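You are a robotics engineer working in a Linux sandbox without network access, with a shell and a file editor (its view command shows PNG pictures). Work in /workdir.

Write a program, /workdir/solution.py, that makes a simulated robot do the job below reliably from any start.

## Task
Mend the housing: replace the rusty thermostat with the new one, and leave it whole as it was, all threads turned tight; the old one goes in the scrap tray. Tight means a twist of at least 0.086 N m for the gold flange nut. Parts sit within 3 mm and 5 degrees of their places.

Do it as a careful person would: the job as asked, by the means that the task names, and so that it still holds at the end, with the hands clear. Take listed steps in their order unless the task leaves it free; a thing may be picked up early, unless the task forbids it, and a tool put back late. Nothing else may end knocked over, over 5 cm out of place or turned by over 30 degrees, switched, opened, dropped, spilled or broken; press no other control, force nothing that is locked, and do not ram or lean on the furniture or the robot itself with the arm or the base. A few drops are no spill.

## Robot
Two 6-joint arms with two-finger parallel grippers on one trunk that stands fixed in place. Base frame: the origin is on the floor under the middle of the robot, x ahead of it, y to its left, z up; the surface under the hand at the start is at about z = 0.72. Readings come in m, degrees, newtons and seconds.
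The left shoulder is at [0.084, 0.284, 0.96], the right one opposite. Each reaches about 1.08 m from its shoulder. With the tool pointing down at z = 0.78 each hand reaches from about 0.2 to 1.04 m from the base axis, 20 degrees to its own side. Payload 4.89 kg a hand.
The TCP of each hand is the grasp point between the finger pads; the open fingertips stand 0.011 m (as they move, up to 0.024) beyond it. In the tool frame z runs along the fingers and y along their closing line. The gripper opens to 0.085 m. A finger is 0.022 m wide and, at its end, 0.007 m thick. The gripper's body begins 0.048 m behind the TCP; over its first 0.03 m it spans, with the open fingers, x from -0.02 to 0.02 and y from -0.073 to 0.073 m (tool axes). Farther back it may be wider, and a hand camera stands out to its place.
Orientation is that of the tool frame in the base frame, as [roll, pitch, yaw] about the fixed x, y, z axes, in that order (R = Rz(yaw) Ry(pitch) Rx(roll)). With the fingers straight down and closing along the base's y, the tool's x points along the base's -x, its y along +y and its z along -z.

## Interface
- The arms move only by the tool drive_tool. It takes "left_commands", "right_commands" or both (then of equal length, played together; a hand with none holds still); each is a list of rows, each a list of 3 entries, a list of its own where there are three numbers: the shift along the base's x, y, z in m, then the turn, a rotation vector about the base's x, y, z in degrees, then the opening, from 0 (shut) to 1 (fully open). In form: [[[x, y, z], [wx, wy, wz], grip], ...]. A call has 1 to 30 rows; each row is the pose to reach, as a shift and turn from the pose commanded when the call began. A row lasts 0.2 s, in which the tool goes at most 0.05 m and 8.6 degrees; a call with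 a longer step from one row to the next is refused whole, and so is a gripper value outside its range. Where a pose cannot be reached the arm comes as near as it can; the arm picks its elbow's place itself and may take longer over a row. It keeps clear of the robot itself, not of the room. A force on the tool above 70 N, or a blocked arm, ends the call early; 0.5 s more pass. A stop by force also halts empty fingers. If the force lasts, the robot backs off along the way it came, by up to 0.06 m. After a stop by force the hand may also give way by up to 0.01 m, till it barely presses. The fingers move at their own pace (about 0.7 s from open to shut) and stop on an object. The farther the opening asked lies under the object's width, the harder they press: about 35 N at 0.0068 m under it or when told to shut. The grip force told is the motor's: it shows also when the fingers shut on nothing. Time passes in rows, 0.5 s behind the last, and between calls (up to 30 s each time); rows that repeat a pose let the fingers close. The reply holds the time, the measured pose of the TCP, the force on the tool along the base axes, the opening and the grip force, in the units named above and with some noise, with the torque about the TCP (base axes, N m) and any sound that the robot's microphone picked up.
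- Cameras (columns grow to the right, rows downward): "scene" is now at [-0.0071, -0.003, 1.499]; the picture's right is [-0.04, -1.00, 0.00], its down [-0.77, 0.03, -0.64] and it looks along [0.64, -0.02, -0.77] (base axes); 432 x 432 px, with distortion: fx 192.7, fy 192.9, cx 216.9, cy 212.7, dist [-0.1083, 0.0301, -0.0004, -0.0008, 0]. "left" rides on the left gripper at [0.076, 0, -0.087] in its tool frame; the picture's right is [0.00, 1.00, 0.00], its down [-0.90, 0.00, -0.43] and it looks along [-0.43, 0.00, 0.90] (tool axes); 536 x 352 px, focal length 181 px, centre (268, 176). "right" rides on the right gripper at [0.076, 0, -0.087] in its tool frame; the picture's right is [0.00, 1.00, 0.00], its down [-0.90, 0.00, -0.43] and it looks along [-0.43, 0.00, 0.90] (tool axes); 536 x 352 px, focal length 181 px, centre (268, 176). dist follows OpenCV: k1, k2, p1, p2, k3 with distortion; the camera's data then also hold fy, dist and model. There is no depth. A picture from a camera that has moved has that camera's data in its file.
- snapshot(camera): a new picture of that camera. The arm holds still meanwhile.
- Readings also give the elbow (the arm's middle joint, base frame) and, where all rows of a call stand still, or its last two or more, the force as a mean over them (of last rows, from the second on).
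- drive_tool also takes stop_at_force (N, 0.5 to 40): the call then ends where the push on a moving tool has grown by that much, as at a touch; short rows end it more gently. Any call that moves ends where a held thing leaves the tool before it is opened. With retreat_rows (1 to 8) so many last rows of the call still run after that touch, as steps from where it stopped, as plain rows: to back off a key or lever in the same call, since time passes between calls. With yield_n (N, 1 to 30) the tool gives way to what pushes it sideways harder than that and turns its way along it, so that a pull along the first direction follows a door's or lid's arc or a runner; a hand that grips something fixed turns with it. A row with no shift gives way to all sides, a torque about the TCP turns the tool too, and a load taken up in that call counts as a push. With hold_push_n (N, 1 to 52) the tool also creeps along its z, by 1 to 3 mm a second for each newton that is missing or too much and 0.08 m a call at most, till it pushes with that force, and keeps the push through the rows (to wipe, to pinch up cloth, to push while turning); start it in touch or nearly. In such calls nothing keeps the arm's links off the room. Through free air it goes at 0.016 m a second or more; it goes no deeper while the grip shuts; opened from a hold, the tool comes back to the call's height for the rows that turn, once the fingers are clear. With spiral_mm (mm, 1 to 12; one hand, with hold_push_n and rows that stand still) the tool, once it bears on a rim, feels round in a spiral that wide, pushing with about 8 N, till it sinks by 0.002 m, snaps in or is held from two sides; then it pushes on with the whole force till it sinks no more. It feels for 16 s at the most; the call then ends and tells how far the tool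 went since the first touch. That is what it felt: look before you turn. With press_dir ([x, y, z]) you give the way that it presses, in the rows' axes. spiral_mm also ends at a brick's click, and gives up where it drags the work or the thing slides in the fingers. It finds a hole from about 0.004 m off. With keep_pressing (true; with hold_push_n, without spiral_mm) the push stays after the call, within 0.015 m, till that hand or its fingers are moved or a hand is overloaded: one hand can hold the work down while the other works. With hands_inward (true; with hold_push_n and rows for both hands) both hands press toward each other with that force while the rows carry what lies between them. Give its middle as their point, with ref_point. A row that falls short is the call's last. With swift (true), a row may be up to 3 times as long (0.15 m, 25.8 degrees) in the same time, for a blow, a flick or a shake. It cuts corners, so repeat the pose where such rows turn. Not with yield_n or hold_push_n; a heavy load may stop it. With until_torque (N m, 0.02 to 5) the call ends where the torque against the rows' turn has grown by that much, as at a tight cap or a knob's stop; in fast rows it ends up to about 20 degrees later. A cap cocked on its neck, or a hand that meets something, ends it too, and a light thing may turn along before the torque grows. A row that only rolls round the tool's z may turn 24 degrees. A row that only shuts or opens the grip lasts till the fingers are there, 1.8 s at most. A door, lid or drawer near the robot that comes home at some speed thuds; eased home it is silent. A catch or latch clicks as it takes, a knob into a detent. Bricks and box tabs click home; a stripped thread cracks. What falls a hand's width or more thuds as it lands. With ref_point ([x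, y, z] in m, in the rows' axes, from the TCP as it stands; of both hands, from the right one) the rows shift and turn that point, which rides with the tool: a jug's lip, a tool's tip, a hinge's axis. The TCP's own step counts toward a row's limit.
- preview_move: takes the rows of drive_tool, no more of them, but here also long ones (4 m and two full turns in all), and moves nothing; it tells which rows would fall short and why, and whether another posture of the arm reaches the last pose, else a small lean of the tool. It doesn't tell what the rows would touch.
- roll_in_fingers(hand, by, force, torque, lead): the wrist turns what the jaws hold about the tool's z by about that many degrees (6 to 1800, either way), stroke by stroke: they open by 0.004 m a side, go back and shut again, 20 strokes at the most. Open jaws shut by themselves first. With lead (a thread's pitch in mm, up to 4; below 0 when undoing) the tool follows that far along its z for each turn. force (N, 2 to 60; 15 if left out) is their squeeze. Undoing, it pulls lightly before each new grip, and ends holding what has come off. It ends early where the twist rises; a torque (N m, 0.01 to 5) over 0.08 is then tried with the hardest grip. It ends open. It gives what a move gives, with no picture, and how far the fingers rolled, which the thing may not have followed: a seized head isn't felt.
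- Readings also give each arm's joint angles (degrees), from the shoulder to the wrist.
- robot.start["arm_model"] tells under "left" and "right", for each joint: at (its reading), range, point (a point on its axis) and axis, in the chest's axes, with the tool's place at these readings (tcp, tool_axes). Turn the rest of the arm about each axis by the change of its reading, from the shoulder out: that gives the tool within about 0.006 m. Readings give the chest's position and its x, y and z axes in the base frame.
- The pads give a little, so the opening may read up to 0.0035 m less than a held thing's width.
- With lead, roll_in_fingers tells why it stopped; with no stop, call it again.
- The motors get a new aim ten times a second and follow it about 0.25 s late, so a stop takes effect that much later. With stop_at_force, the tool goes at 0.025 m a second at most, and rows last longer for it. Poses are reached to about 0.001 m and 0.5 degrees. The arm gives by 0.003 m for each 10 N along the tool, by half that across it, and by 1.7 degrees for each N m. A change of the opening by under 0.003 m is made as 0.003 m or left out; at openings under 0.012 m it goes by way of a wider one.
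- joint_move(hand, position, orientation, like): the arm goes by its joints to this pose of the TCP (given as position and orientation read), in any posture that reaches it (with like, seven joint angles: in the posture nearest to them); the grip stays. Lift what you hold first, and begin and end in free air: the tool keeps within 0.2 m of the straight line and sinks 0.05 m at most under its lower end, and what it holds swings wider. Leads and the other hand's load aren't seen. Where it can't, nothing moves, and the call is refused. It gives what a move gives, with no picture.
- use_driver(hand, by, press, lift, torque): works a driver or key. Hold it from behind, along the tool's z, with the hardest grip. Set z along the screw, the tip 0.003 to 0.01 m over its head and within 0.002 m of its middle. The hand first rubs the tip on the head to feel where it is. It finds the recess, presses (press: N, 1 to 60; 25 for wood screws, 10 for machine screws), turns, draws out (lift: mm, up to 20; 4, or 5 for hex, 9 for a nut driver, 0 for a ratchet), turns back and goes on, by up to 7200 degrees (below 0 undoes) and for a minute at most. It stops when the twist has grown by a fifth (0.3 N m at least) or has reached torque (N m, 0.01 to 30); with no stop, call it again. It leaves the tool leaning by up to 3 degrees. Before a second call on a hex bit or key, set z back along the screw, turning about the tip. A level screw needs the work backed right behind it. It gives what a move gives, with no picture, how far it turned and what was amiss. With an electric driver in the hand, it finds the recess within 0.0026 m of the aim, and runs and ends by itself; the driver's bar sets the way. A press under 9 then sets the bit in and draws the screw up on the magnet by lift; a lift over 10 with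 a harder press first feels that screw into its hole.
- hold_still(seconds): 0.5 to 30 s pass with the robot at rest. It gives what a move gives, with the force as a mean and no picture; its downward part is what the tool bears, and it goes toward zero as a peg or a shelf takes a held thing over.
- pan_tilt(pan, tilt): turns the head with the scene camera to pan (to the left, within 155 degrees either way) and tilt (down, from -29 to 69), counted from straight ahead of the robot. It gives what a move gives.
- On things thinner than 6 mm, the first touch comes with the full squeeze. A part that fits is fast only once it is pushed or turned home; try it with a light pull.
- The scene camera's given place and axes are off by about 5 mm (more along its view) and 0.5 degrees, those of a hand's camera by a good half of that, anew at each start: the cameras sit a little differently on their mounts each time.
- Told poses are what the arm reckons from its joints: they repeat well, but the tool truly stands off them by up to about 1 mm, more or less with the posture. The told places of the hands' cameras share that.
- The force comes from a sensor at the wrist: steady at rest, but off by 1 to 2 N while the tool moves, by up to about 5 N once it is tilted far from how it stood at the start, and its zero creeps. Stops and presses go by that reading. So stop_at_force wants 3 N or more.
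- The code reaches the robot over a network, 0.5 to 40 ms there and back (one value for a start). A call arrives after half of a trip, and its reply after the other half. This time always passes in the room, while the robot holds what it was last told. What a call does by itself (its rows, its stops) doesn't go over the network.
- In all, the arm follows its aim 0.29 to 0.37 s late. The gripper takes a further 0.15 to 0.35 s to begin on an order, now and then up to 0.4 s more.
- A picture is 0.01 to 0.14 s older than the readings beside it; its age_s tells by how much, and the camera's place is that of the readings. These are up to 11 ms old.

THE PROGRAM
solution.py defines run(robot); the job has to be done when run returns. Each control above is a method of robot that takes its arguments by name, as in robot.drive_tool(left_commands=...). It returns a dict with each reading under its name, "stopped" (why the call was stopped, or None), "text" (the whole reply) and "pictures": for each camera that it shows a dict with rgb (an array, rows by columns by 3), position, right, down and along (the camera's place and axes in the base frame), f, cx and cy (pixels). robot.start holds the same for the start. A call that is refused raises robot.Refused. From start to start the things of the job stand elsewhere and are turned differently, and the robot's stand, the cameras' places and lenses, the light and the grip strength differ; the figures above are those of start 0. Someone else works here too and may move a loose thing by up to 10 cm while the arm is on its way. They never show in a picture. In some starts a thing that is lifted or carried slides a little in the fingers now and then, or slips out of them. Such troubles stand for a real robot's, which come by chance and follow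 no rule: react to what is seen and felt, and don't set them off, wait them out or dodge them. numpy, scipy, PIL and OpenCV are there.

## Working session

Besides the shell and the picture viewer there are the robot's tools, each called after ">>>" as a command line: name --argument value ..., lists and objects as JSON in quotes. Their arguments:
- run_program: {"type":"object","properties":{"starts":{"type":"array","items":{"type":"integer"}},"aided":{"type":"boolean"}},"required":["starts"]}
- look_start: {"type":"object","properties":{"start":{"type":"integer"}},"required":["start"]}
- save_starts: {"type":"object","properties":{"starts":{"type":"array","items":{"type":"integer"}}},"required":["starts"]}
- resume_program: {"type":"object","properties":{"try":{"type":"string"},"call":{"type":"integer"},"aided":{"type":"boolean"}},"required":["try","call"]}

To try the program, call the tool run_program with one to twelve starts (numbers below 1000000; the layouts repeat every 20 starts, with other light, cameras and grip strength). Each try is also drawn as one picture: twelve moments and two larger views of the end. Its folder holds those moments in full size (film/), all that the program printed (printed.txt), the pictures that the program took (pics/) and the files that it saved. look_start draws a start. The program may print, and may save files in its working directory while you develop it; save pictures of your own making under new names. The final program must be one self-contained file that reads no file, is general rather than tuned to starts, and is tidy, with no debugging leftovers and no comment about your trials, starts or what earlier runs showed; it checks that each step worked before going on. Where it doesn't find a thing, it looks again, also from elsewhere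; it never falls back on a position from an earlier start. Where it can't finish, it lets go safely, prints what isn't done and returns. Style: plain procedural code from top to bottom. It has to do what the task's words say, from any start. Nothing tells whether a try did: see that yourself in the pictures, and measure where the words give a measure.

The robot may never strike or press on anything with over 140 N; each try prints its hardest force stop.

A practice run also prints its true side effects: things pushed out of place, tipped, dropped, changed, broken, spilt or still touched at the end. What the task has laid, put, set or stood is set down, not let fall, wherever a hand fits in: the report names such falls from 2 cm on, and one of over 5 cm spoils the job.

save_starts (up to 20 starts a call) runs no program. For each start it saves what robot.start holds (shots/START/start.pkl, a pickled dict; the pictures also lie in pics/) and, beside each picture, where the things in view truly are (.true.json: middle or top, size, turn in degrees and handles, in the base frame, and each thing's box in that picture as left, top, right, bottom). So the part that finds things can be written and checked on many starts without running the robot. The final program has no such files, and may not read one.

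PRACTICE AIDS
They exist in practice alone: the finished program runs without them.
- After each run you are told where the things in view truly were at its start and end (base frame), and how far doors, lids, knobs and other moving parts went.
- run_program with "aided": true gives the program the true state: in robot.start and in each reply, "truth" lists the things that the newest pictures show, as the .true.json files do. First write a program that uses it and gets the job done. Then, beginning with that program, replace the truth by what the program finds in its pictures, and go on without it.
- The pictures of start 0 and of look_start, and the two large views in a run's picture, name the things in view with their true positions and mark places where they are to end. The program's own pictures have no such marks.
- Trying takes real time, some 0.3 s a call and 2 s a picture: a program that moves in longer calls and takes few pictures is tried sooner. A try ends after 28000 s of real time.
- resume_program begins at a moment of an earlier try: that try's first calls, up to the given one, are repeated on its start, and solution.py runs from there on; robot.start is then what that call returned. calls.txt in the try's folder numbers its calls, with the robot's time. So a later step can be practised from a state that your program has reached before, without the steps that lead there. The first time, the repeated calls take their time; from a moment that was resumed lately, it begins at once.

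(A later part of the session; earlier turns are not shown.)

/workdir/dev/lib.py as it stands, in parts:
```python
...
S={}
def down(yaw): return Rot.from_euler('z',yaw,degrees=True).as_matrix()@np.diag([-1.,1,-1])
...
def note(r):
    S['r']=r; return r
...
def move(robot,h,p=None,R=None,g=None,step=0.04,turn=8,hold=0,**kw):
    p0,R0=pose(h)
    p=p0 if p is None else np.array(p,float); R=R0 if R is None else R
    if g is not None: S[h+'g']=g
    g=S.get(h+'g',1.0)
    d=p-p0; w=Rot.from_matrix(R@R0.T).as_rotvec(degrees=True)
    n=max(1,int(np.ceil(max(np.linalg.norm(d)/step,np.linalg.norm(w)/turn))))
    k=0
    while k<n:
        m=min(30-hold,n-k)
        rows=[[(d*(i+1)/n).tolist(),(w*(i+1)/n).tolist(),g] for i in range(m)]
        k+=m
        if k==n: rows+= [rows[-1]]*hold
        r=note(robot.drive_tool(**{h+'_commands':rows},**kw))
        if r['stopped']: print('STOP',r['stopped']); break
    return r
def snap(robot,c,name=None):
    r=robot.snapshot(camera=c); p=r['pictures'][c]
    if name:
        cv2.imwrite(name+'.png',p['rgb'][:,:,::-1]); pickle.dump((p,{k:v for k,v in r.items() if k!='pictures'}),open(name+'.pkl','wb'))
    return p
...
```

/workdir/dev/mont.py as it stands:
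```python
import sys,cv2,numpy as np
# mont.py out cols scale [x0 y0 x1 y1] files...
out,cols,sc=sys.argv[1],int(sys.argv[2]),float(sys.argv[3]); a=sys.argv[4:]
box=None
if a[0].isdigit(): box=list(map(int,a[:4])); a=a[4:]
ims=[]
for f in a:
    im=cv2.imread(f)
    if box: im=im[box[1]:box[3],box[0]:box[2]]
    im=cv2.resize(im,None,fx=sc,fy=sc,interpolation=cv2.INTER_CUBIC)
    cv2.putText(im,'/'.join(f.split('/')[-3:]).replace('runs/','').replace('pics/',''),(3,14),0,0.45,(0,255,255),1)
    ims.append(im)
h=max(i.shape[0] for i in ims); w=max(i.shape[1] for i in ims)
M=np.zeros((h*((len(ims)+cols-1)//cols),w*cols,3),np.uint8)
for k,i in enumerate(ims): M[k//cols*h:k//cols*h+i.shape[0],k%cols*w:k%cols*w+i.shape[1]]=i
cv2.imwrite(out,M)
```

View /workdir/pics/b.png

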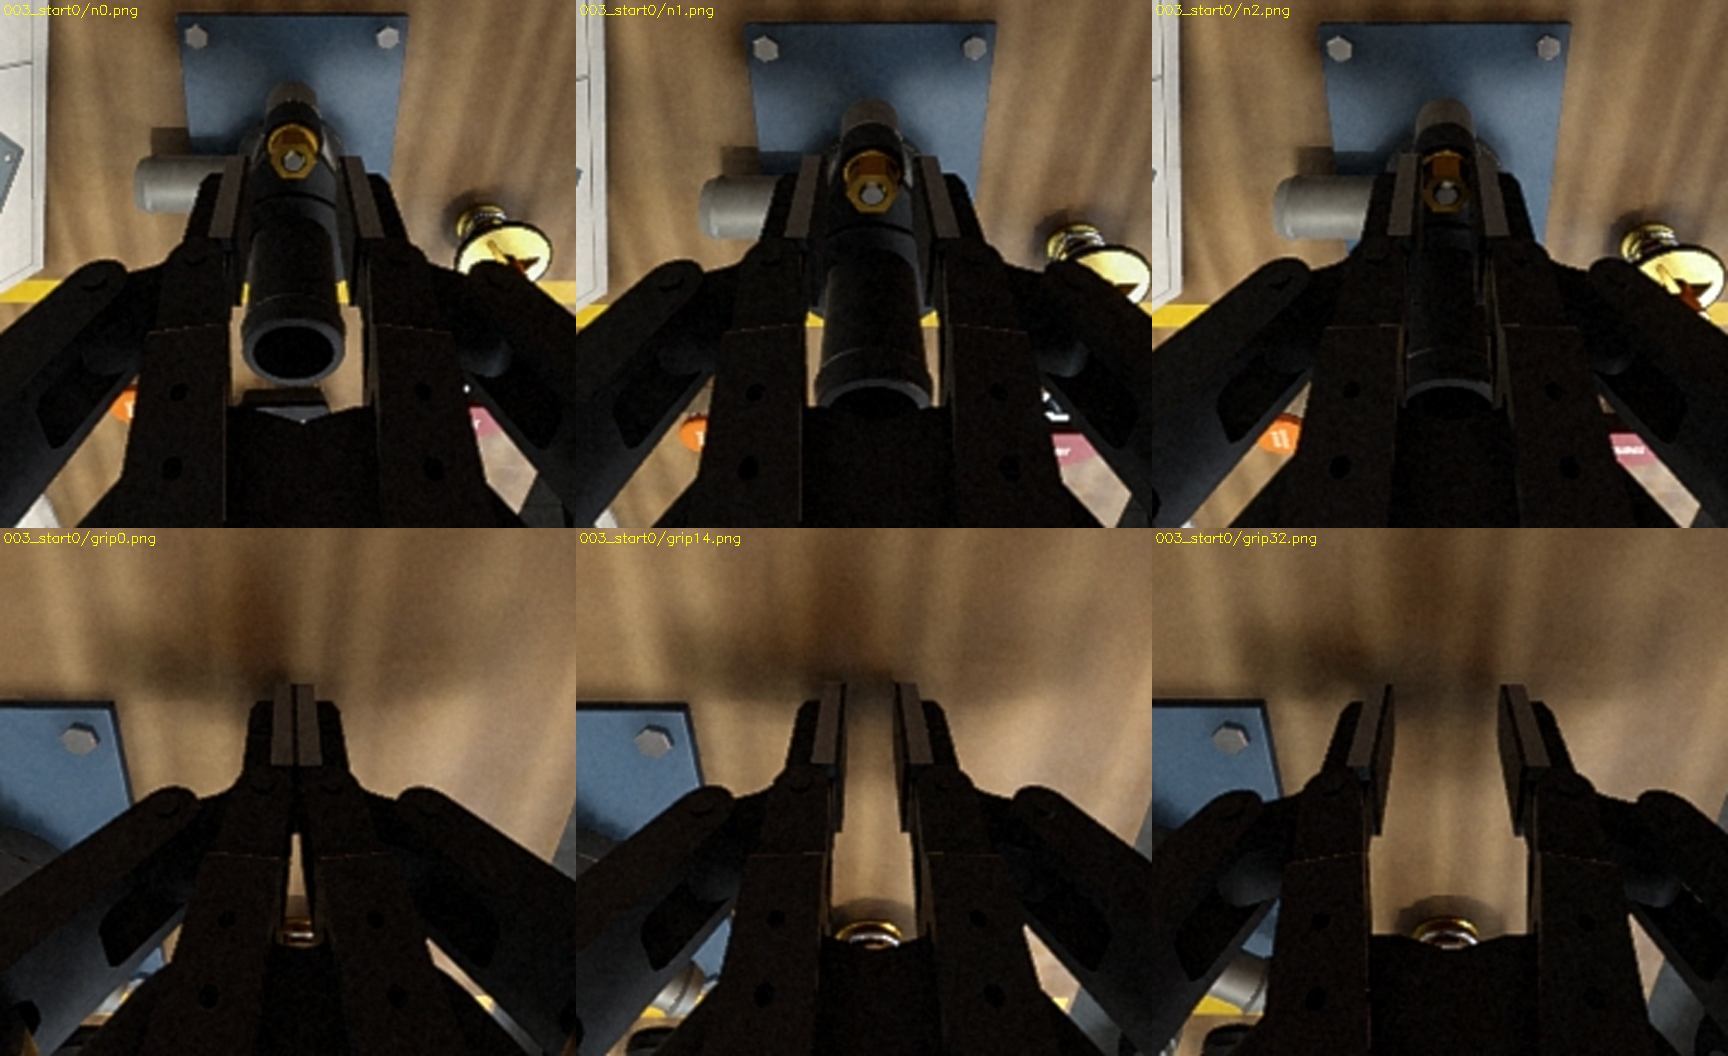

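View /workdir/runs/003_start0/film.png

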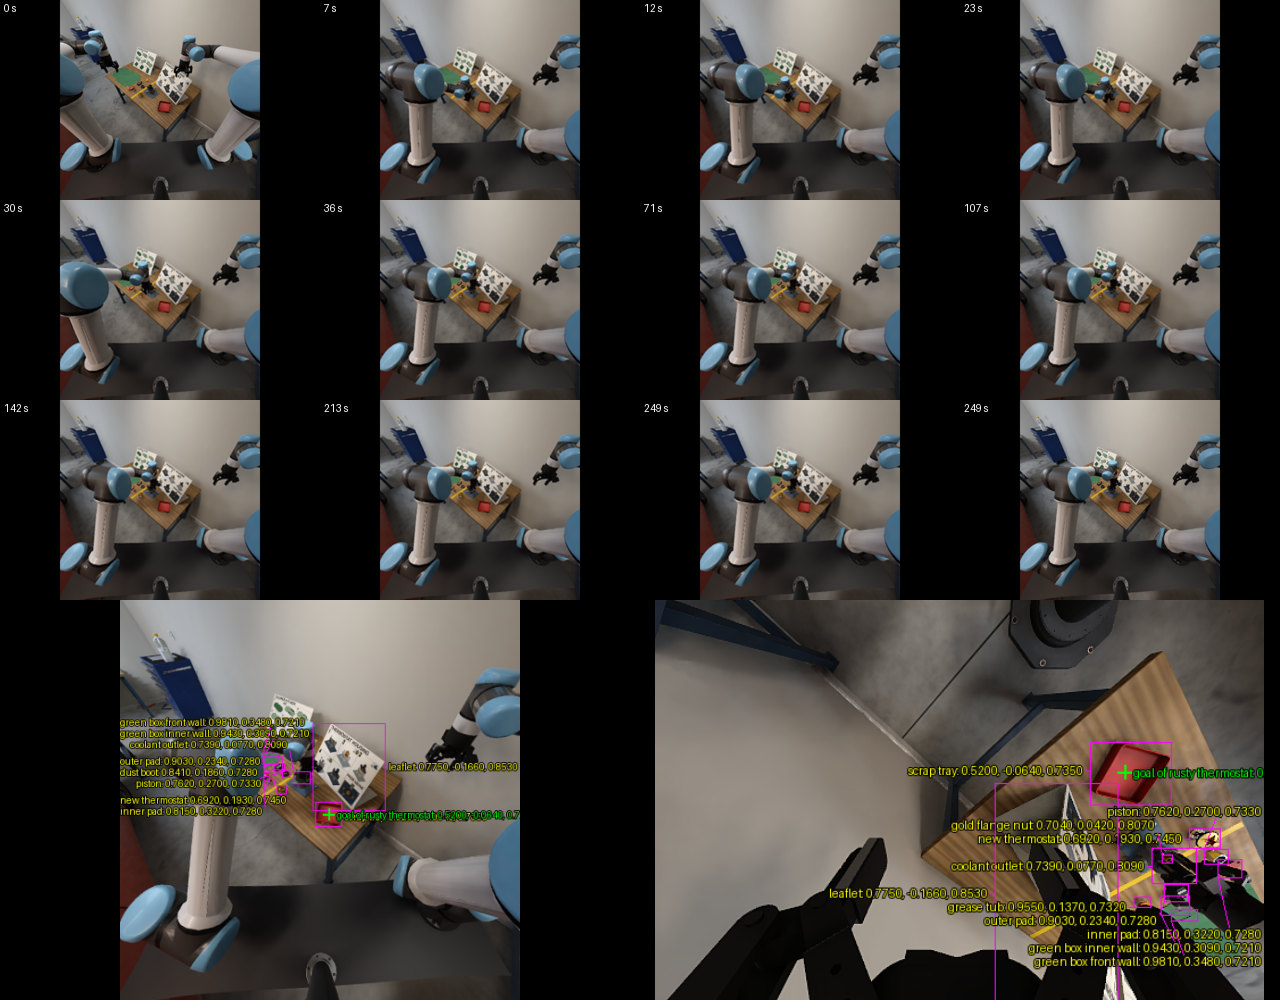

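```bash
cd /workdir; cat >> dev/lib.py <<'E'
def tr(r):
    for t in r.get('truth',[]):
        if 'centre' in t and any(k in t['name'] for k in('nut','therm','outlet')): print('    T',t['name'],t['centre'],t['yaw'],t['tilt'],t['foot_top_z'])
def txt(r):
    print('   >>',[l for l in r['text'].split('\n') if not l.startswith(('left_','right_','chest','head','time'))])
def show(h='left',tag=''):
    r=S['r']; print(tag,'t',r['time'],'p',r[h+'_position'],'o',r[h+'_orientation'],'F',r[h+'_contact_force'],'T',r[h+'_ft_torque'],'w',r[h+'_grip_width'],'g',r[h+'_grip_force'],'STOP' if r['stopped'] else '')
E
sed -i "s/if r\['stopped'\]: print('STOP',r\['stopped'\]); break/if r['stopped']: break/" dev/lib.py
cat > dev/e3.py <<'E'
def run(robot):
    note(robot.start)
    N=np.array([0.7036,0.0417,0])
    move(robot,'left',N+[0,0,0.829],down(45),g=0.023/0.085); show()
    r=note(robot.roll_in_fingers(hand='left',by=-1800,force=15,lead=-1.25)); show('left','roll'); txt(r); print(r.keys())
    r=robot.snapshot(camera='left'); tr(r); snap(robot,'left','n0')
    S['leftg']=0.0
    move(robot,'left',N+[0,0,0.87],down(45)); show(); snap(robot,'left','n1'); tr(robot.snapshot(camera='left'))
E
cat dev/lib.py dev/e3.py > solution.py
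```

```text
(no output)
```

>>> resume_program --try "003_start0" --call 40 --aided true

```text
start 0: the program ran to its end; ended at 272 s after 7 calls; force stops 0; side effects: ts nut1 is still touched; picture: runs/004_start0/film.png
truly, at the start (base frame, m): new thermostat middle [0.692, 0.193, 0.745], turned 22.0 degrees; coolant outlet middle [0.739, 0.077, 0.809], turned -135.0 degrees; gold flange nut middle [0.774, 0.112, 0.799], turned -135.0 degrees; gold flange nut middle [0.704, 0.042, 0.799], turned -135.0 degrees; scrap tray top [0.52, -0.064, 0.724], turned -104.0 degrees; leaflet middle [0.775, -0.166, 0.853], turned -149.0 degrees; scrap tray middle [0.52, -0.064, 0.735], turned -104.0 degrees; piston middle [0.762, 0.27, 0.733], turned 135.0 degrees; inner pad middle [0.815, 0.322, 0.728], turned -45.0 degrees; green box left front ear middle [0.891, 0.435, 0.721], turned to -0.0 degrees (shut 90.0, open 0.0); dust boot middle [0.841, 0.186, 0.728], turned 135.0 degrees; outer pad middle [0.903, 0.234, 0.728], turned -43.0 degrees; green box inner wall middle [0.943, 0.309, 0.721], turned to -0.0 degrees (shut 90.0, open 0.0)
truly, at the end (base frame, m): new thermostat middle [0.692, 0.193, 0.745], turned 22.0 degrees; coolant outlet middle [0.739, 0.077, 0.809], turned -135.0 degrees; gold flange nut middle [0.704, 0.041, 0.848], turned 46.0 degrees; scrap tray top [0.52, -0.064, 0.724], turned -104.0 degrees; leaflet middle [0.775, -0.166, 0.853], turned -149.0 degrees; dust boot middle [0.841, 0.186, 0.728], turned 135.0 degrees; scrap tray middle [0.52, -0.064, 0.735], turned -104.0 degrees; piston middle [0.762, 0.27, 0.733], turned 135.0 degrees; grease tub middle [0.955, 0.137, 0.732], turned -135.0 degrees; outer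 pad middle [0.903, 0.234, 0.728], turned -43.0 degrees; inner pad middle [0.815, 0.322, 0.728], turned -45.0 degrees; green box inner wall middle [0.943, 0.309, 0.721], turned to -0.0 degrees (shut 90.0, open 0.0); green box front wall middle [0.981, 0.348, 0.721], turned to -0.0 degrees (shut 90.0, open 0.0); green box right front ear middle [1.069, 0.258, 0.721], turned to -0.0 degrees (shut 90.0, open 0.0)
truly, parts that move: green box left front ear turns from 90 (shut) to 0 (open) degrees: -0 at the start, -0 to -0 on the way, -0 at the end; green box inner wall turns from 90 (shut) to 0 (open) degrees: -0 at the start, -0 to -0 on the way, -0 at the end; green box wall top turns from 90 (shut) to 0 (open) degrees: -0 at the start, -0 to -0 on the way, -0 at the end; green box front wall turns from 90 (shut) to 0 (open) degrees: -0 at the start, -0 to -0 on the way, -0 at the end; green box right front ear turns from 90 (shut) to 0 (open) degrees: -0 at the start, -0 to -0 on the way, -0 at the end
 t 249.9 p [0.7037, 0.0415, 0.8294] o [180.0, 0.0, -134.8] F [-0.4, 0.3, 1.1] T [-0.06, -0.05, 0.02] w 0.0228 g 0.1 
roll t 269.2 p [0.7036, 0.0419, 0.8349] o [-180.0, 0.1, -45.0] F [-0.1, 0.2, 0.3] T [-0.05, -0.01, 0.02] w 0.0148 g 34.8 STOP
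   >> ['fingers rolled: -270.0', 'strokes: 3', 'stopped: it has come off its thread and is still held']
dict_keys(['stopped', 'text', 'time', 'left_position', 'left_orientation', 'left_contact_force', 'left_ft_torque', 'left_grip_width', 'left_grip_force', 'left_joint angles', 'left_elbow', 'right_position', 'right_orientation', 'right_contact_force', 'right_ft_torque', 'right_grip_width', 'right_grip_force', 'right_joint angles', 'right_elbow', 'chest position', 'chest axes', 'head pan, tilt', 'fingers rolled', 'strokes', 'truth', 'pictures'])
    T new thermostat [0.692, 0.193, 0.745] 22.0 0 [0.72, 0.771]
    T coolant outlet [0.739, 0.077, 0.809] -135.0 0 [0.78, 0.838]
    T gold flange nut [0.774, 0.112, 0.799] -135.0 0 [0.794, 0.805]
    T gold flange nut [0.703, 0.041, 0.813] 136.0 0 [0.807, 0.818]
 t 272.4 p [0.7036, 0.0416, 0.8704] o [-179.8, 0.0, -134.8] F [-0.2, 0.4, 0.2] T [-0.08, -0.02, 0.01] w 0.0148 g 34.7 
    T new thermostat [0.692, 0.193, 0.745] 22.0 0 [0.72, 0.771]
    T coolant outlet [0.739, 0.077, 0.809] -135.0 0 [0.78, 0.838]
    T gold flange nut [0.704, 0.041, 0.848] 46.0 1 [0.842, 0.854]
```

```bash
cd /workdir; cat > dev/lib.py <<'E'
import numpy as np, cv2, pickle
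from scipy.spatial.transform import Rotation as Rot
S={}
def down(yaw): return Rot.from_euler('z',yaw,degrees=True).as_matrix()@np.diag([-1.,1,-1])
def pose(h='left'):
    r=S['r']; return np.array(r[h+'_position'],float), Rot.from_euler('xyz',r[h+'_orientation'],degrees=True).as_matrix()
def note(r):
    S['r']=r; return r
def init(robot):
    S['robot']=robot; note(robot.start)
    for h in('left','right'):
        S[h]=pose(h); S[h+'w']=0.0 if S['r'][h+'_grip_force']>10 else min(0.085,S['r'][h+'_grip_width'])
def show(tag='',h='left'):
    r=S['r']; p,R=pose(h)
    print(tag,'t',r['time'],'p',r[h+'_position'],'e',np.round((p-S[h][0])*1000,1).tolist(),'o',r[h+'_orientation'],'F',r[h+'_contact_force'],'T',r[h+'_ft_torque'],'w',r[h+'_grip_width'],'g',r[h+'_grip_force'],('STOP '+r['stopped'][:60]) if r['stopped'] else '',[l for l in r['text'].split('\n') if 'sound' in l or 'heard' in l] or '')
def drive(rows,h='left',**kw):
    for k in range(0,len(rows),30):
        part=rows[k:k+30]; p0,R0=S[h]
        c=[[(np.array(p)-p0).tolist(),Rot.from_matrix(R@R0.T).as_rotvec(degrees=True).tolist(),float(np.clip(w/0.085,0,1))] for p,R,w in part]
        r=note(S['robot'].drive_tool(**{h+'_commands':c},**kw))
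        S[h+'w']=part[-1][2]
        if r['stopped'] or 'hold_push_n' in kw or 'yield_n' in kw:
            S[h]=pose(h); break
        S[h]=(np.array(part[-1][0],float),part[-1][1])
    return r
def path(p=None,R=None,w=None,h='left',step=0.04,turn=8,frm=None):
    p0,R0=S[h] if frm is None else frm[:2]
    p=p0 if p is None else np.array(p,float); R=R0 if R is None else R
    if w is None: w=S[h+'w'] if frm is None else frm[2]
    y0=yaw_of(R0); y1=yaw_of(R)
    A=down(y0).T@R0; B=down(y1).T@R
    tl=Rot.from_matrix(A.T@B).as_rotvec(degrees=True)
    n=max(1,int(np.ceil(max(np.linalg.norm(p-p0)/step,(abs(y1-y0)+np.linalg.norm(tl))/turn)-1e-9)))
    return [(p0+(p-p0)*i/n,down(y0+(y1-y0)*i/n)@A@Rot.from_rotvec(tl*i/n,degrees=True).as_matrix(),w) for i in range(1,n+1)]
def yaw_of(R):
    a=np.degrees(np.arctan2(-R[0,1],R[1,1]))
    return (a+205)%360-205
def move(p=None,R=None,w=None,h='left',step=0.04,turn=8,hold=0,**kw):
    rows=path(p,R,w,h,step,turn)
    return drive(rows+[rows[-1]]*hold,h,**kw)
def snap(name=None,c='left'):
    r=S['robot'].snapshot(camera=c); p=r['pictures'][c]; S['truth']=r.get('truth',[])
    if name:
        pickle.dump((p,{k:v for k,v in r.items() if k!='pictures'}),open(name+'.pkl','wb')); cv2.imwrite(name+'.png',p['rgb'][:,:,::-1])
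    return p
CAM=np.array([0.076,0,-0.087]); AL=np.array([-0.4303,0,0.9027])
def cam_pose(target,dist,yaw,pitch):
    R=Rot.from_euler('z',yaw,degrees=True).as_matrix()@Rot.from_euler('y',-(pitch-25.5),degrees=True).as_matrix()@np.diag([-1.,1,-1])
    c=np.array(target)-dist*(R@AL)
    return c-R@CAM,R
def tr(keys=('nut','therm','outlet')):
    for t in S['truth']:
        if 'centre' in t and any(k in t['name'] for k in keys): print('    T',t['name'],t['centre'],t['size'],t['yaw'],t['tilt'],t['foot_top_z'])
def txt():
    print('   >>',[l for l in S['r']['text'].split('\n') if not l.startswith(('left_','right_','chest','head','time'))])
E
cat > dev/e4.py <<'E'
def undo(N,tag):
    z=0.8212
    move([*N,0.87],down(-165),w=0.024); move([*N,z],step=0.02,hold=1); show('at')
    for k in range(13):
        move(w=0); show('grip')
        rows=path(R=down(75),turn=24)
        drive(rows); show('turned')
        z+=0.00125*240/360
        if k>=8:
            move([*N,z+0.0025],hold=1); show('pull')
            if S['r']['left_contact_force'][2]>-3: break
            move([*N,z])
        rows=path(w=0.022)
        rows+=path(R=down(-165),turn=24,frm=rows[-1])
        rows+=path([*N,z],frm=rows[-1])
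        drive(rows)
    print('strokes',k+1)
    snap(tag+'a'); tr(['nut'])
    move([*N,0.85],step=0.01); move(R=down(-45),turn=24); snap(tag+'b'); tr(['nut'])
def put(P,z,tag,w):
    move([*P,S['left'][0][2]]); move([*P,z+0.004],step=0.03)
    move([*P,z-0.004],step=0.002,stop_at_force=3); show('put')
    move(w=w); move([*P,z+0.04],step=0.02); snap(tag); tr()
def run(robot):
    init(robot)
    move([0.45,-0.45,1.1],h='right')
    H=np.array([0.739,0.077]); u=np.array([1,1])/2**.5
    move([*H,0.95],down(-45))
    undo(H-0.05*u,'n1'); put([0.62,0.09],0.7472,'n1c',0.03); move([0.62,0.09,0.87])
    undo(H+0.05*u,'n2'); move([0.74,0.15,0.85]); move([0.645,0.13,0.85]); put([0.645,0.13],0.7472,'n2c',0.03); move([0.645,0.13,0.89])
    move([*H,0.89],down(-45),w=0.05); snap('o0'); move([*H,0.835],step=0.02); move(w=0); show('outlet'); snap('o1')
    move([*H,0.84],step=0.002,hold=1); show('lift'); move([*H,0.89],step=0.01); show('lifted'); snap('o2'); tr()
    move([0.60,0.0,0.89]); snap('o3'); put([0.60,0.0],0.775,'o4',0.05)
    move([0.60,0.0,0.90],w=0.085)
    for i,(yaw,pitch,dist) in enumerate([(-45,25.5,0.18),(-45,0,0.18),(-45,50,0.17),(45,25.5,0.17)]):
        p,R=cam_pose([*H,0.79],dist,yaw,pitch)
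        move(p,R); snap(f'hous{i}')
    tr()
E
cat dev/lib.py dev/e4.py > solution.py
```

```text
(no output)
```

>>> run_program --starts '[0]' --aided true

```text
start 0: the program ran to its end; ended at 220 s after 119 calls; force stops 0; side effects: none; picture: runs/005_start0/film.png
truly, at the start (base frame, m): new thermostat middle [0.692, 0.193, 0.745], turned 22.0 degrees; coolant outlet middle [0.739, 0.077, 0.809], turned -135.0 degrees; gold flange nut middle [0.774, 0.112, 0.799], turned -135.0 degrees; gold flange nut middle [0.704, 0.042, 0.799], turned -135.0 degrees; scrap tray top [0.52, -0.064, 0.724], turned -104.0 degrees; leaflet middle [0.775, -0.166, 0.853], turned -149.0 degrees; scrap tray middle [0.52, -0.064, 0.735], turned -104.0 degrees; piston middle [0.762, 0.27, 0.733], turned 135.0 degrees; inner pad middle [0.815, 0.322, 0.728], turned -45.0 degrees; green box left front ear middle [0.891, 0.435, 0.721], turned to -0.0 degrees (shut 90.0, open 0.0); dust boot middle [0.841, 0.186, 0.728], turned 135.0 degrees; outer pad middle [0.903, 0.234, 0.728], turned -43.0 degrees; green box inner wall middle [0.943, 0.309, 0.721], turned to -0.0 degrees (shut 90.0, open 0.0)
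truly, at the end (base frame, m): new thermostat middle [0.692, 0.193, 0.745], turned 22.0 degrees; coolant outlet middle [0.6, 0.007, 0.769], turned -134.0 degrees; gold flange nut middle [0.645, 0.129, 0.725], turned -15.0 degrees; gold flange nut middle [0.62, 0.09, 0.725], turned -15.0 degrees; rusty thermostat middle [0.739, 0.077, 0.773], turned -135.0 degrees; scrap tray top [0.52, -0.064, 0.724], turned -104.0 degrees; dust boot middle [0.841, 0.186, 0.728], turned 135.0 degrees; piston middle [0.762, 0.27, 0.733], turned 135.0 degrees; leaflet middle [0.775, -0.166, 0.853], turned -149.0 degrees; grease tub middle [0.955, 0.137, 0.732], turned -135.0 degrees; outer pad middle [0.903, 0.234, 0.728], turned -43.0 degrees; inner pad middle [0.815, 0.322, 0.728], turned -45.0 degrees; scrap tray middle [0.52, -0.064, 0.735], turned -104.0 degrees; green box inner wall middle [0.943, 0.309, 0.721], turned to -0.0 degrees (shut 90.0, open 0.0); green box wall top middle [0.962, 0.328, 0.721], turned to -0.0 degrees (shut 90.0, open 0.0); green box front wall middle [0.981, 0.348, 0.721], turned to -0.0 degrees (shut 90.0, open 0.0)
truly, parts that move: green box left front ear turns from 90 (shut) to 0 (open) degrees: -0 at the start, -0 to -0 on the way, -0 at the end; green box inner wall turns from 90 (shut) to 0 (open) degrees: -0 at the start, -0 to -0 on the way, -0 at the end; green box wall top turns from 90 (shut) to 0 (open) degrees: -0 at the start, -0 to -0 on the way, -0 at the end; green box front wall turns from 90 (shut) to 0 (open) degrees: -0 at the start, -0 to -0 on the way, -0 at the end; green box right front ear turns from 90 (shut) to 0 (open) degrees: -0 at the start, -0 to -0 on the way, -0 at the end
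31]
put t 190.7 p [0.6449, 0.1296, 0.747] e [0.0, 0.0, 0.0] o [-180.0, 0.1, 135.4] F [-0.1, 0.4, 1.4] T [-0.07, 0.01, 0.03] w 0.0128 g 34.5 STOP stopped in row 4 (left hand): the force on the tool changed  
    T new thermostat [0.692, 0.193, 0.745] [0.052, 0.052, 0.051] 22.0 0 [0.72, 0.771]
    T coolant outlet [0.739, 0.077, 0.809] [0.122, 0.068, 0.058] -135.0 0 [0.78, 0.838]
    T gold flange nut [0.645, 0.129, 0.725] [0.017, 0.017, 0.011] -15.0 0 [0.72, 0.731]
    T gold flange nut [0.62, 0.09, 0.725] [0.017, 0.017, 0.011] -15.0 0 [0.72, 0.731]
outlet t 199.2 p [0.7393, 0.0776, 0.8346] e [0.3, 0.6, -0.4] o [-180.0, 0.2, 134.9] F [0.2, 0.1, 0.9] T [-0.02, 0.06, 0.0] w 0.0328 g 34.5  
lift t 200.7 p [0.7391, 0.0775, 0.84] e [0.1, 0.5, 0.0] o [-180.0, 0.2, 134.9] F [-0.2, 0.1, -0.4] T [-0.04, -0.04, 0.02] w 0.0328 g 34.8  
lifted t 202.3 p [0.7389, 0.0778, 0.89] e [-0.1, 0.8, 0.0] o [-180.0, 0.1, 134.9] F [0.1, 0.1, -0.4] T [-0.02, 0.02, 0.01] w 0.0328 g 35.1  
    T new thermostat [0.692, 0.193, 0.745] [0.052, 0.052, 0.051] 22.0 0 [0.72, 0.771]
    T coolant outlet [0.738, 0.077, 0.864] [0.122, 0.068, 0.058] -135.0 0 [0.835, 0.894]
    T gold flange nut [0.645, 0.129, 0.725] [0.017, 0.017, 0.011] -15.0 0 [0.72, 0.731]
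    T gold flange nut [0.62, 0.09, 0.725] [0.017, 0.017, 0.011] -15.0 0 [0.72, 0.731]
    T rusty thermostat [0.739, 0.077, 0.773] [0.052, 0.052, 0.051] -135.0 0 [0.748, 0.799]
put t 207.4 p [0.6028, -0.0016, 0.7891] e [0.0, 0.0, 0.0] o [-178.8, 0.7, 134.9] F [-0.3, 0.0, -0.5] T [0.0, -0.04, 0.03] w 0.0328 g 35.2 STOP stopped in row 4 (left hand): the force on the tool changed  
    T new thermostat [0.692, 0.193, 0.745] [0.052, 0.052, 0.051] 22.0 0 [0.72, 0.771]
    T coolant outlet [0.6, 0.002, 0.773] [0.122, 0.068, 0.058] -133.0 14 [0.729, 0.817]
    T gold flange nut [0.645, 0.129, 0.725] [0.017, 0.017, 0.011] -15.0 0 [0.72, 0.731]
    T gold flange nut [0.62, 0.09, 0.725] [0.017, 0.017, 0.011] -15.0 0 [0.72, 0.731]
    T rusty thermostat [0.739, 0.077, 0.773] [0.052, 0.052, 0.051] -135.0 0 [0.748, 0.799]
    T new thermostat [0.692, 0.193, 0.745] [0.052, 0.052, 0.051] 22.0 0 [0.72, 0.771]
    T coolant outlet [0.6, 0.007, 0.769] [0.122, 0.068, 0.058] -134.0 23 [0.715, 0.823]
    T gold flange nut [0.645, 0.129, 0.725] [0.017, 0.017, 0.011] -15.0 0 [0.72, 0.731]
    T gold flange nut [0.62, 0.09, 0.725] [0.017, 0.017, 0.011] -15.0 0 [0.72, 0.731]
    T rusty thermostat [0.739, 0.077, 0.773] [0.052, 0.052, 0.051] -135.0 0 [0.748, 0.799]
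```

```bash
cd /workdir; cat runs/005_start0/printed.txt | cut -c1-200 | head -42
```

```text
at t 11.7 p [0.7036, 0.0409, 0.8212] e [-0.0, -0.7, 0.0] o [-179.9, -0.1, 15.1] F [-0.5, -0.1, 0.2] T [0.02, -0.07, 0.02] w 0.0244 g 0.1  
grip t 12.9 p [0.7032, 0.0422, 0.8211] e [-0.4, 0.6, -0.1] o [-179.8, 0.0, 15.1] F [-2.3, 2.9, 1.4] T [0.03, -0.05, 0.02] w 0.0128 g 35.4  
turned t 15.6 p [0.704, 0.0425, 0.822] e [0.4, 0.9, 0.8] o [179.9, 0.1, -104.9] F [-1.6, 3.4, 2.4] T [0.05, -0.11, 0.0] w 0.0128 g 34.1  
grip t 20.8 p [0.7036, 0.0421, 0.8224] e [-0.0, 0.5, 0.4] o [-179.9, 0.2, 15.1] F [-1.8, 3.0, 0.8] T [0.02, -0.07, 0.01] w 0.0128 g 34.6  
turned t 23.4 p [0.704, 0.0422, 0.8231] e [0.4, 0.6, 1.1] o [179.8, 0.3, -105.0] F [-1.4, 3.6, 2.9] T [0.03, -0.04, -0.01] w 0.0128 g 35.0  
grip t 28.5 p [0.7036, 0.0421, 0.8236] e [-0.0, 0.5, 0.7] o [-179.7, 0.0, 15.2] F [-1.4, 2.2, 0.4] T [0.14, -0.05, 0.01] w 0.0128 g 35.0  
turned t 31.2 p [0.7043, 0.0424, 0.8239] e [0.7, 0.8, 1.0] o [179.8, 0.1, -105.2] F [-1.7, 2.9, 2.2] T [0.17, 0.0, -0.01] w 0.0128 g 35.0  
grip t 36.5 p [0.7034, 0.0421, 0.824] e [-0.2, 0.5, 0.3] o [-179.8, 0.1, 14.9] F [-1.2, 2.0, 0.1] T [0.16, 0.04, 0.02] w 0.0128 g 35.2  
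turned t 39.2 p [0.7039, 0.0425, 0.8246] e [0.3, 0.9, 0.9] o [179.8, 0.2, -104.9] F [-1.2, 3.2, 3.1] T [0.05, 0.03, 0.0] w 0.0128 g 34.9  
grip t 44.3 p [0.7036, 0.0419, 0.825] e [-0.0, 0.3, 0.5] o [-179.6, 0.0, 15.0] F [-1.3, 2.3, 0.6] T [0.08, -0.03, 0.01] w 0.0128 g 34.7  
turned t 47.0 p [0.7037, 0.0424, 0.8256] e [0.1, 0.8, 1.1] o [179.8, 0.0, -105.1] F [-1.5, 3.0, 2.1] T [0.09, -0.04, -0.01] w 0.0128 g 34.8  
grip t 52.1 p [0.7037, 0.0419, 0.8256] e [0.1, 0.3, 0.2] o [-179.8, 0.0, 15.0] F [-1.5, 2.6, 0.0] T [0.09, 0.01, 0.03] w 0.0128 g 34.7  
turned t 54.8 p [0.7038, 0.0423, 0.8264] e [0.2, 0.7, 1.0] o [179.8, 0.1, -104.8] F [-1.3, 2.8, 2.9] T [0.13, 0.0, -0.02] w 0.0128 g 34.8  
grip t 60.1 p [0.7037, 0.0422, 0.8258] e [0.1, 0.6, -0.4] o [-179.8, 0.1, 14.9] F [-1.5, 2.6, 0.9] T [0.07, -0.03, 0.01] w 0.0128 g 34.8  
turned t 62.8 p [0.7039, 0.0423, 0.8264] e [0.3, 0.7, 0.2] o [179.7, 0.1, -104.8] F [0.1, 2.9, 0.8] T [0.05, 0.04, -0.02] w 0.0128 g 34.7  
grip t 67.7 p [0.7035, 0.042, 0.827] e [-0.1, 0.4, -0.0] o [-179.7, 0.3, 15.0] F [-1.0, 2.8, 0.7] T [0.07, -0.01, 0.02] w 0.0128 g 34.6  
turned t 70.4 p [0.7039, 0.0426, 0.8279] e [0.3, 1.0, 0.9] o [179.8, 0.1, -105.1] F [-1.1, 3.0, 2.6] T [0.09, -0.02, -0.01] w 0.0128 g 34.8  
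grip t 75.5 p [0.7037, 0.0421, 0.8272] e [0.1, 0.5, -0.7] o [-179.9, 0.1, 14.9] F [-1.5, 2.9, 0.9] T [0.05, -0.04, 0.01] w 0.0128 g 34.8  
turned t 78.2 p [0.7038, 0.0422, 0.8279] e [0.2, 0.6, 0.0] o [179.8, 0.1, -105.0] F [-0.8, 2.9, 0.4] T [0.01, -0.08, -0.01] w 0.0128 g 34.7  
pull t 79.2 p [0.7038, 0.0422, 0.8279] e [0.2, 0.6, -3.3] o [179.8, 0.1, -104.9] F [0.9, 2.6, -5.7] T [-0.02, -0.16, -0.01] w 0.0128 g 34.3  
grip t 84.8 p [0.7037, 0.0423, 0.8281] e [0.1, 0.7, -0.6] o [179.9, 0.2, 15.1] F [-0.9, 2.7, -0.2] T [0.01, 0.0, 0.01] w 0.0128 g 34.8  
turned t 87.5 p [0.7037, 0.0419, 0.8282] e [0.1, 0.3, -0.5] o [179.8, 0.1, -105.1] F [-0.2, 0.7, -0.3] T [-0.1, -0.04, 0.02] w 0.0128 g 35.0  
pull t 88.5 p [0.7037, 0.042, 0.8313] e [0.1, 0.4, -0.7] o [179.8, 0.1, -105.2] F [-0.4, -0.6, -0.4] T [0.09, -0.07, 0.01] w 0.0128 g 34.5  
strokes 10
    T gold flange nut [0.703, 0.041, 0.81] [0.017, 0.017, 0.011] 105.0 0 [0.805, 0.816]
    T gold flange nut [0.774, 0.112, 0.799] [0.017, 0.017, 0.011] -135.0 0 [0.794, 0.805]
    T gold flange nut [0.703, 0.041, 0.829] [0.017, 0.017, 0.011] -15.0 0 [0.823, 0.834]
put t 95.4 p [0.62, 0.0899, 0.7466] e [0.0, 0.0, 0.0] o [179.9, -0.1, 134.9] F [-0.5, -0.2, 0.9] T [0.03, -0.06, 0.01] w 0.0128 g 34.9 STOP stopped in row 4 (left hand): the force on the tool changed 
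    T new thermostat [0.692, 0.193, 0.745] [0.052, 0.052, 0.051] 22.0 0 [0.72, 0.771]
    T coolant outlet [0.739, 0.077, 0.809] [0.122, 0.068, 0.058] -135.0 0 [0.78, 0.838]
    T gold flange nut [0.62, 0.09, 0.725] [0.017, 0.017, 0.011] -15.0 0 [0.72, 0.731]
at t 104.5 p [0.7748, 0.112, 0.8212] e [0.4, -0.4, 0.0] o [-179.8, 0.1, 15.2] F [0.2, -0.3, 0.5] T [0.04, 0.04, 0.02] w 0.024 g 0.0  
grip t 105.9 p [0.7746, 0.1128, 0.8214] e [0.2, 0.4, 0.2] o [-179.6, 0.2, 15.2] F [-1.3, 2.3, 0.6] T [0.12, 0.0, 0.02] w 0.0128 g 35.0  
turned t 108.6 p [0.7745, 0.1127, 0.8223] e [0.1, 0.3, 1.1] o [179.8, 0.2, -104.8] F [-0.1, 0.6, 2.6] T [0.01, 0.02, 0.0] w 0.0128 g 34.6  
grip t 113.3 p [0.7746, 0.1128, 0.8222] e [0.2, 0.4, 0.2] o [-179.8, 0.3, 15.0] F [-1.0, 1.9, 0.5] T [0.04, -0.07, 0.0] w 0.0128 g 35.2  
turned t 116.0 p [0.7742, 0.1131, 0.8229] e [-0.2, 0.7, 0.9] o [179.9, 0.1, -104.9] F [-0.7, 3.9, 1.9] T [-0.01, 0.03, 0.0] w 0.0128 g 34.8  
grip t 121.1 p [0.7742, 0.1131, 0.8231] e [-0.2, 0.7, 0.2] o [-179.8, 0.2, 15.1] F [-0.5, 1.5, 0.1] T [-0.01, 0.0, 0.0] w 0.0128 g 34.4  
turned t 123.8 p [0.7745, 0.1132, 0.824] e [0.1, 0.8, 1.1] o [179.8, 0.2, -104.8] F [-1.0, 3.4, 2.7] T [0.0, 0.0, -0.01] w 0.0128 g 34.9  
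grip t 129.1 p [0.774, 0.1128, 0.824] e [-0.4, 0.4, 0.3] o [-179.9, 0.1, 15.0] F [-1.1, 2.4, 0.5] T [0.06, 0.02, 0.0] w 0.0128 g 34.7  
turned t 131.8 p [0.7746, 0.1131, 0.8248] e [0.2, 0.7, 1.1] o [179.8, 0.3, -104.7] F [-1.0, 3.1, 2.8] T [0.0, -0.02, -0.01] w 0.0128 g 34.7  
grip t 137.3 p [0.7743, 0.1126, 0.825] e [-0.1, 0.2, 0.5] o [-179.6, 0.1, 15.1] F [-1.0, 2.4, -0.2] T [0.05, 0.0, -0.01] w 0.0128 g 34.6  
turned t 140.0 p [0.7745, 0.1132, 0.8259] e [0.1, 0.8, 1.4] o [179.9, 0.1, -104.5] F [-0.7, 2.9, 3.1] T [0.17, 0.0, -0.02] w 0.0128 g 34.9  
```

```bash
cd /workdir; R=runs/005_start0; cat $R/printed.txt | cut -c1-140 | sed -n 43,62p; python3 dev/mont.py pics/b.png 4 2.0 148 82 388 302 $R/n1a.png $R/n1b.png $R/n2c.png $R/o0.png $R/o1.png $R/o2.png $R/o3.png $R/o4.png $R/hous0.png $R/hous1.png $R/hous2.png $R/hous3.png
```

```text
grip t 145.6 p [0.7744, 0.1127, 0.8254] e [0.0, 0.3, 0.0] o [-179.8, 0.2, 15.2] F [-1.3, 2.9, 0.4] T [-0.01, -0.02, 0.01] w 0.0128 g 35.1  
turned t 148.2 p [0.7746, 0.1133, 0.8262] e [0.2, 0.9, 0.8] o [179.9, 0.3, -104.5] F [-0.6, 2.8, 2.8] T [-0.04, 0.07, 0.0] w 0.0128 g 34.7  
grip t 153.8 p [0.7743, 0.1129, 0.8265] e [-0.1, 0.5, 0.3] o [-179.7, 0.1, 15.1] F [-1.3, 2.9, 0.3] T [-0.04, -0.03, 0.02] w 0.0128 g 34.6  
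turned t 156.4 p [0.7744, 0.113, 0.8271] e [0.0, 0.6, 0.9] o [-180.0, 0.4, -104.6] F [-0.9, 2.9, 2.3] T [-0.05, -0.01, -0.01] w 0.0128 g 35.
grip t 161.2 p [0.7743, 0.1128, 0.827] e [-0.1, 0.4, -0.0] o [180.0, 0.2, 15.2] F [-1.3, 2.8, 0.0] T [0.04, -0.02, 0.02] w 0.0128 g 34.4  
turned t 163.8 p [0.7743, 0.1131, 0.8278] e [-0.1, 0.7, 0.8] o [-180.0, 0.4, -104.5] F [-1.1, 3.6, 2.8] T [-0.07, -0.02, -0.02] w 0.0128 g 3
grip t 168.9 p [0.7742, 0.1126, 0.8279] e [-0.2, 0.2, 0.0] o [-179.6, 0.1, 15.2] F [-1.1, 2.5, 0.0] T [-0.03, -0.05, 0.0] w 0.0128 g 34.9  
turned t 171.6 p [0.7744, 0.1132, 0.8285] e [0.0, 0.8, 0.6] o [180.0, 0.2, -104.7] F [-1.0, 3.4, 2.2] T [0.08, 0.05, 0.0] w 0.0128 g 35.2  
pull t 172.7 p [0.7744, 0.1132, 0.8285] e [0.0, 0.8, -2.7] o [-180.0, 0.2, -104.6] F [0.9, 2.7, -3.6] T [0.07, -0.02, 0.01] w 0.0128 g 35.0 
grip t 178.2 p [0.7743, 0.1129, 0.8286] e [-0.1, 0.5, -0.1] o [-179.8, 0.0, 14.9] F [-0.6, 3.1, 1.0] T [-0.04, 0.05, 0.01] w 0.0128 g 34.7  
turned t 180.9 p [0.7744, 0.1128, 0.8287] e [0.0, 0.4, -0.0] o [179.9, 0.2, -104.7] F [-0.6, 0.3, 0.1] T [-0.04, -0.11, 0.0] w 0.0128 g 35.0
pull t 182.0 p [0.7743, 0.1126, 0.8317] e [-0.1, 0.2, -0.3] o [179.9, 0.2, -104.8] F [-0.3, 0.2, 0.5] T [-0.04, -0.05, -0.01] w 0.0128 g 34.
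strokes 10
    T gold flange nut [0.774, 0.112, 0.81] [0.017, 0.017, 0.011] 105.0 0 [0.805, 0.816]
    T gold flange nut [0.62, 0.09, 0.725] [0.017, 0.017, 0.011] -15.0 0 [0.72, 0.731]
    T gold flange nut [0.774, 0.112, 0.828] [0.017, 0.017, 0.011] -15.0 0 [0.823, 0.834]
    T gold flange nut [0.62, 0.09, 0.725] [0.017, 0.017, 0.011] -15.0 0 [0.72, 0.731]
put t 190.7 p [0.6449, 0.1296, 0.747] e [0.0, 0.0, 0.0] o [-180.0, 0.1, 135.4] F [-0.1, 0.4, 1.4] T [-0.07, 0.01, 0.03] w 0.0128 g 34.5 STOP
    T new thermostat [0.692, 0.193, 0.745] [0.052, 0.052, 0.051] 22.0 0 [0.72, 0.771]
    T coolant outlet [0.739, 0.077, 0.809] [0.122, 0.068, 0.058] -135.0 0 [0.78, 0.838]
```

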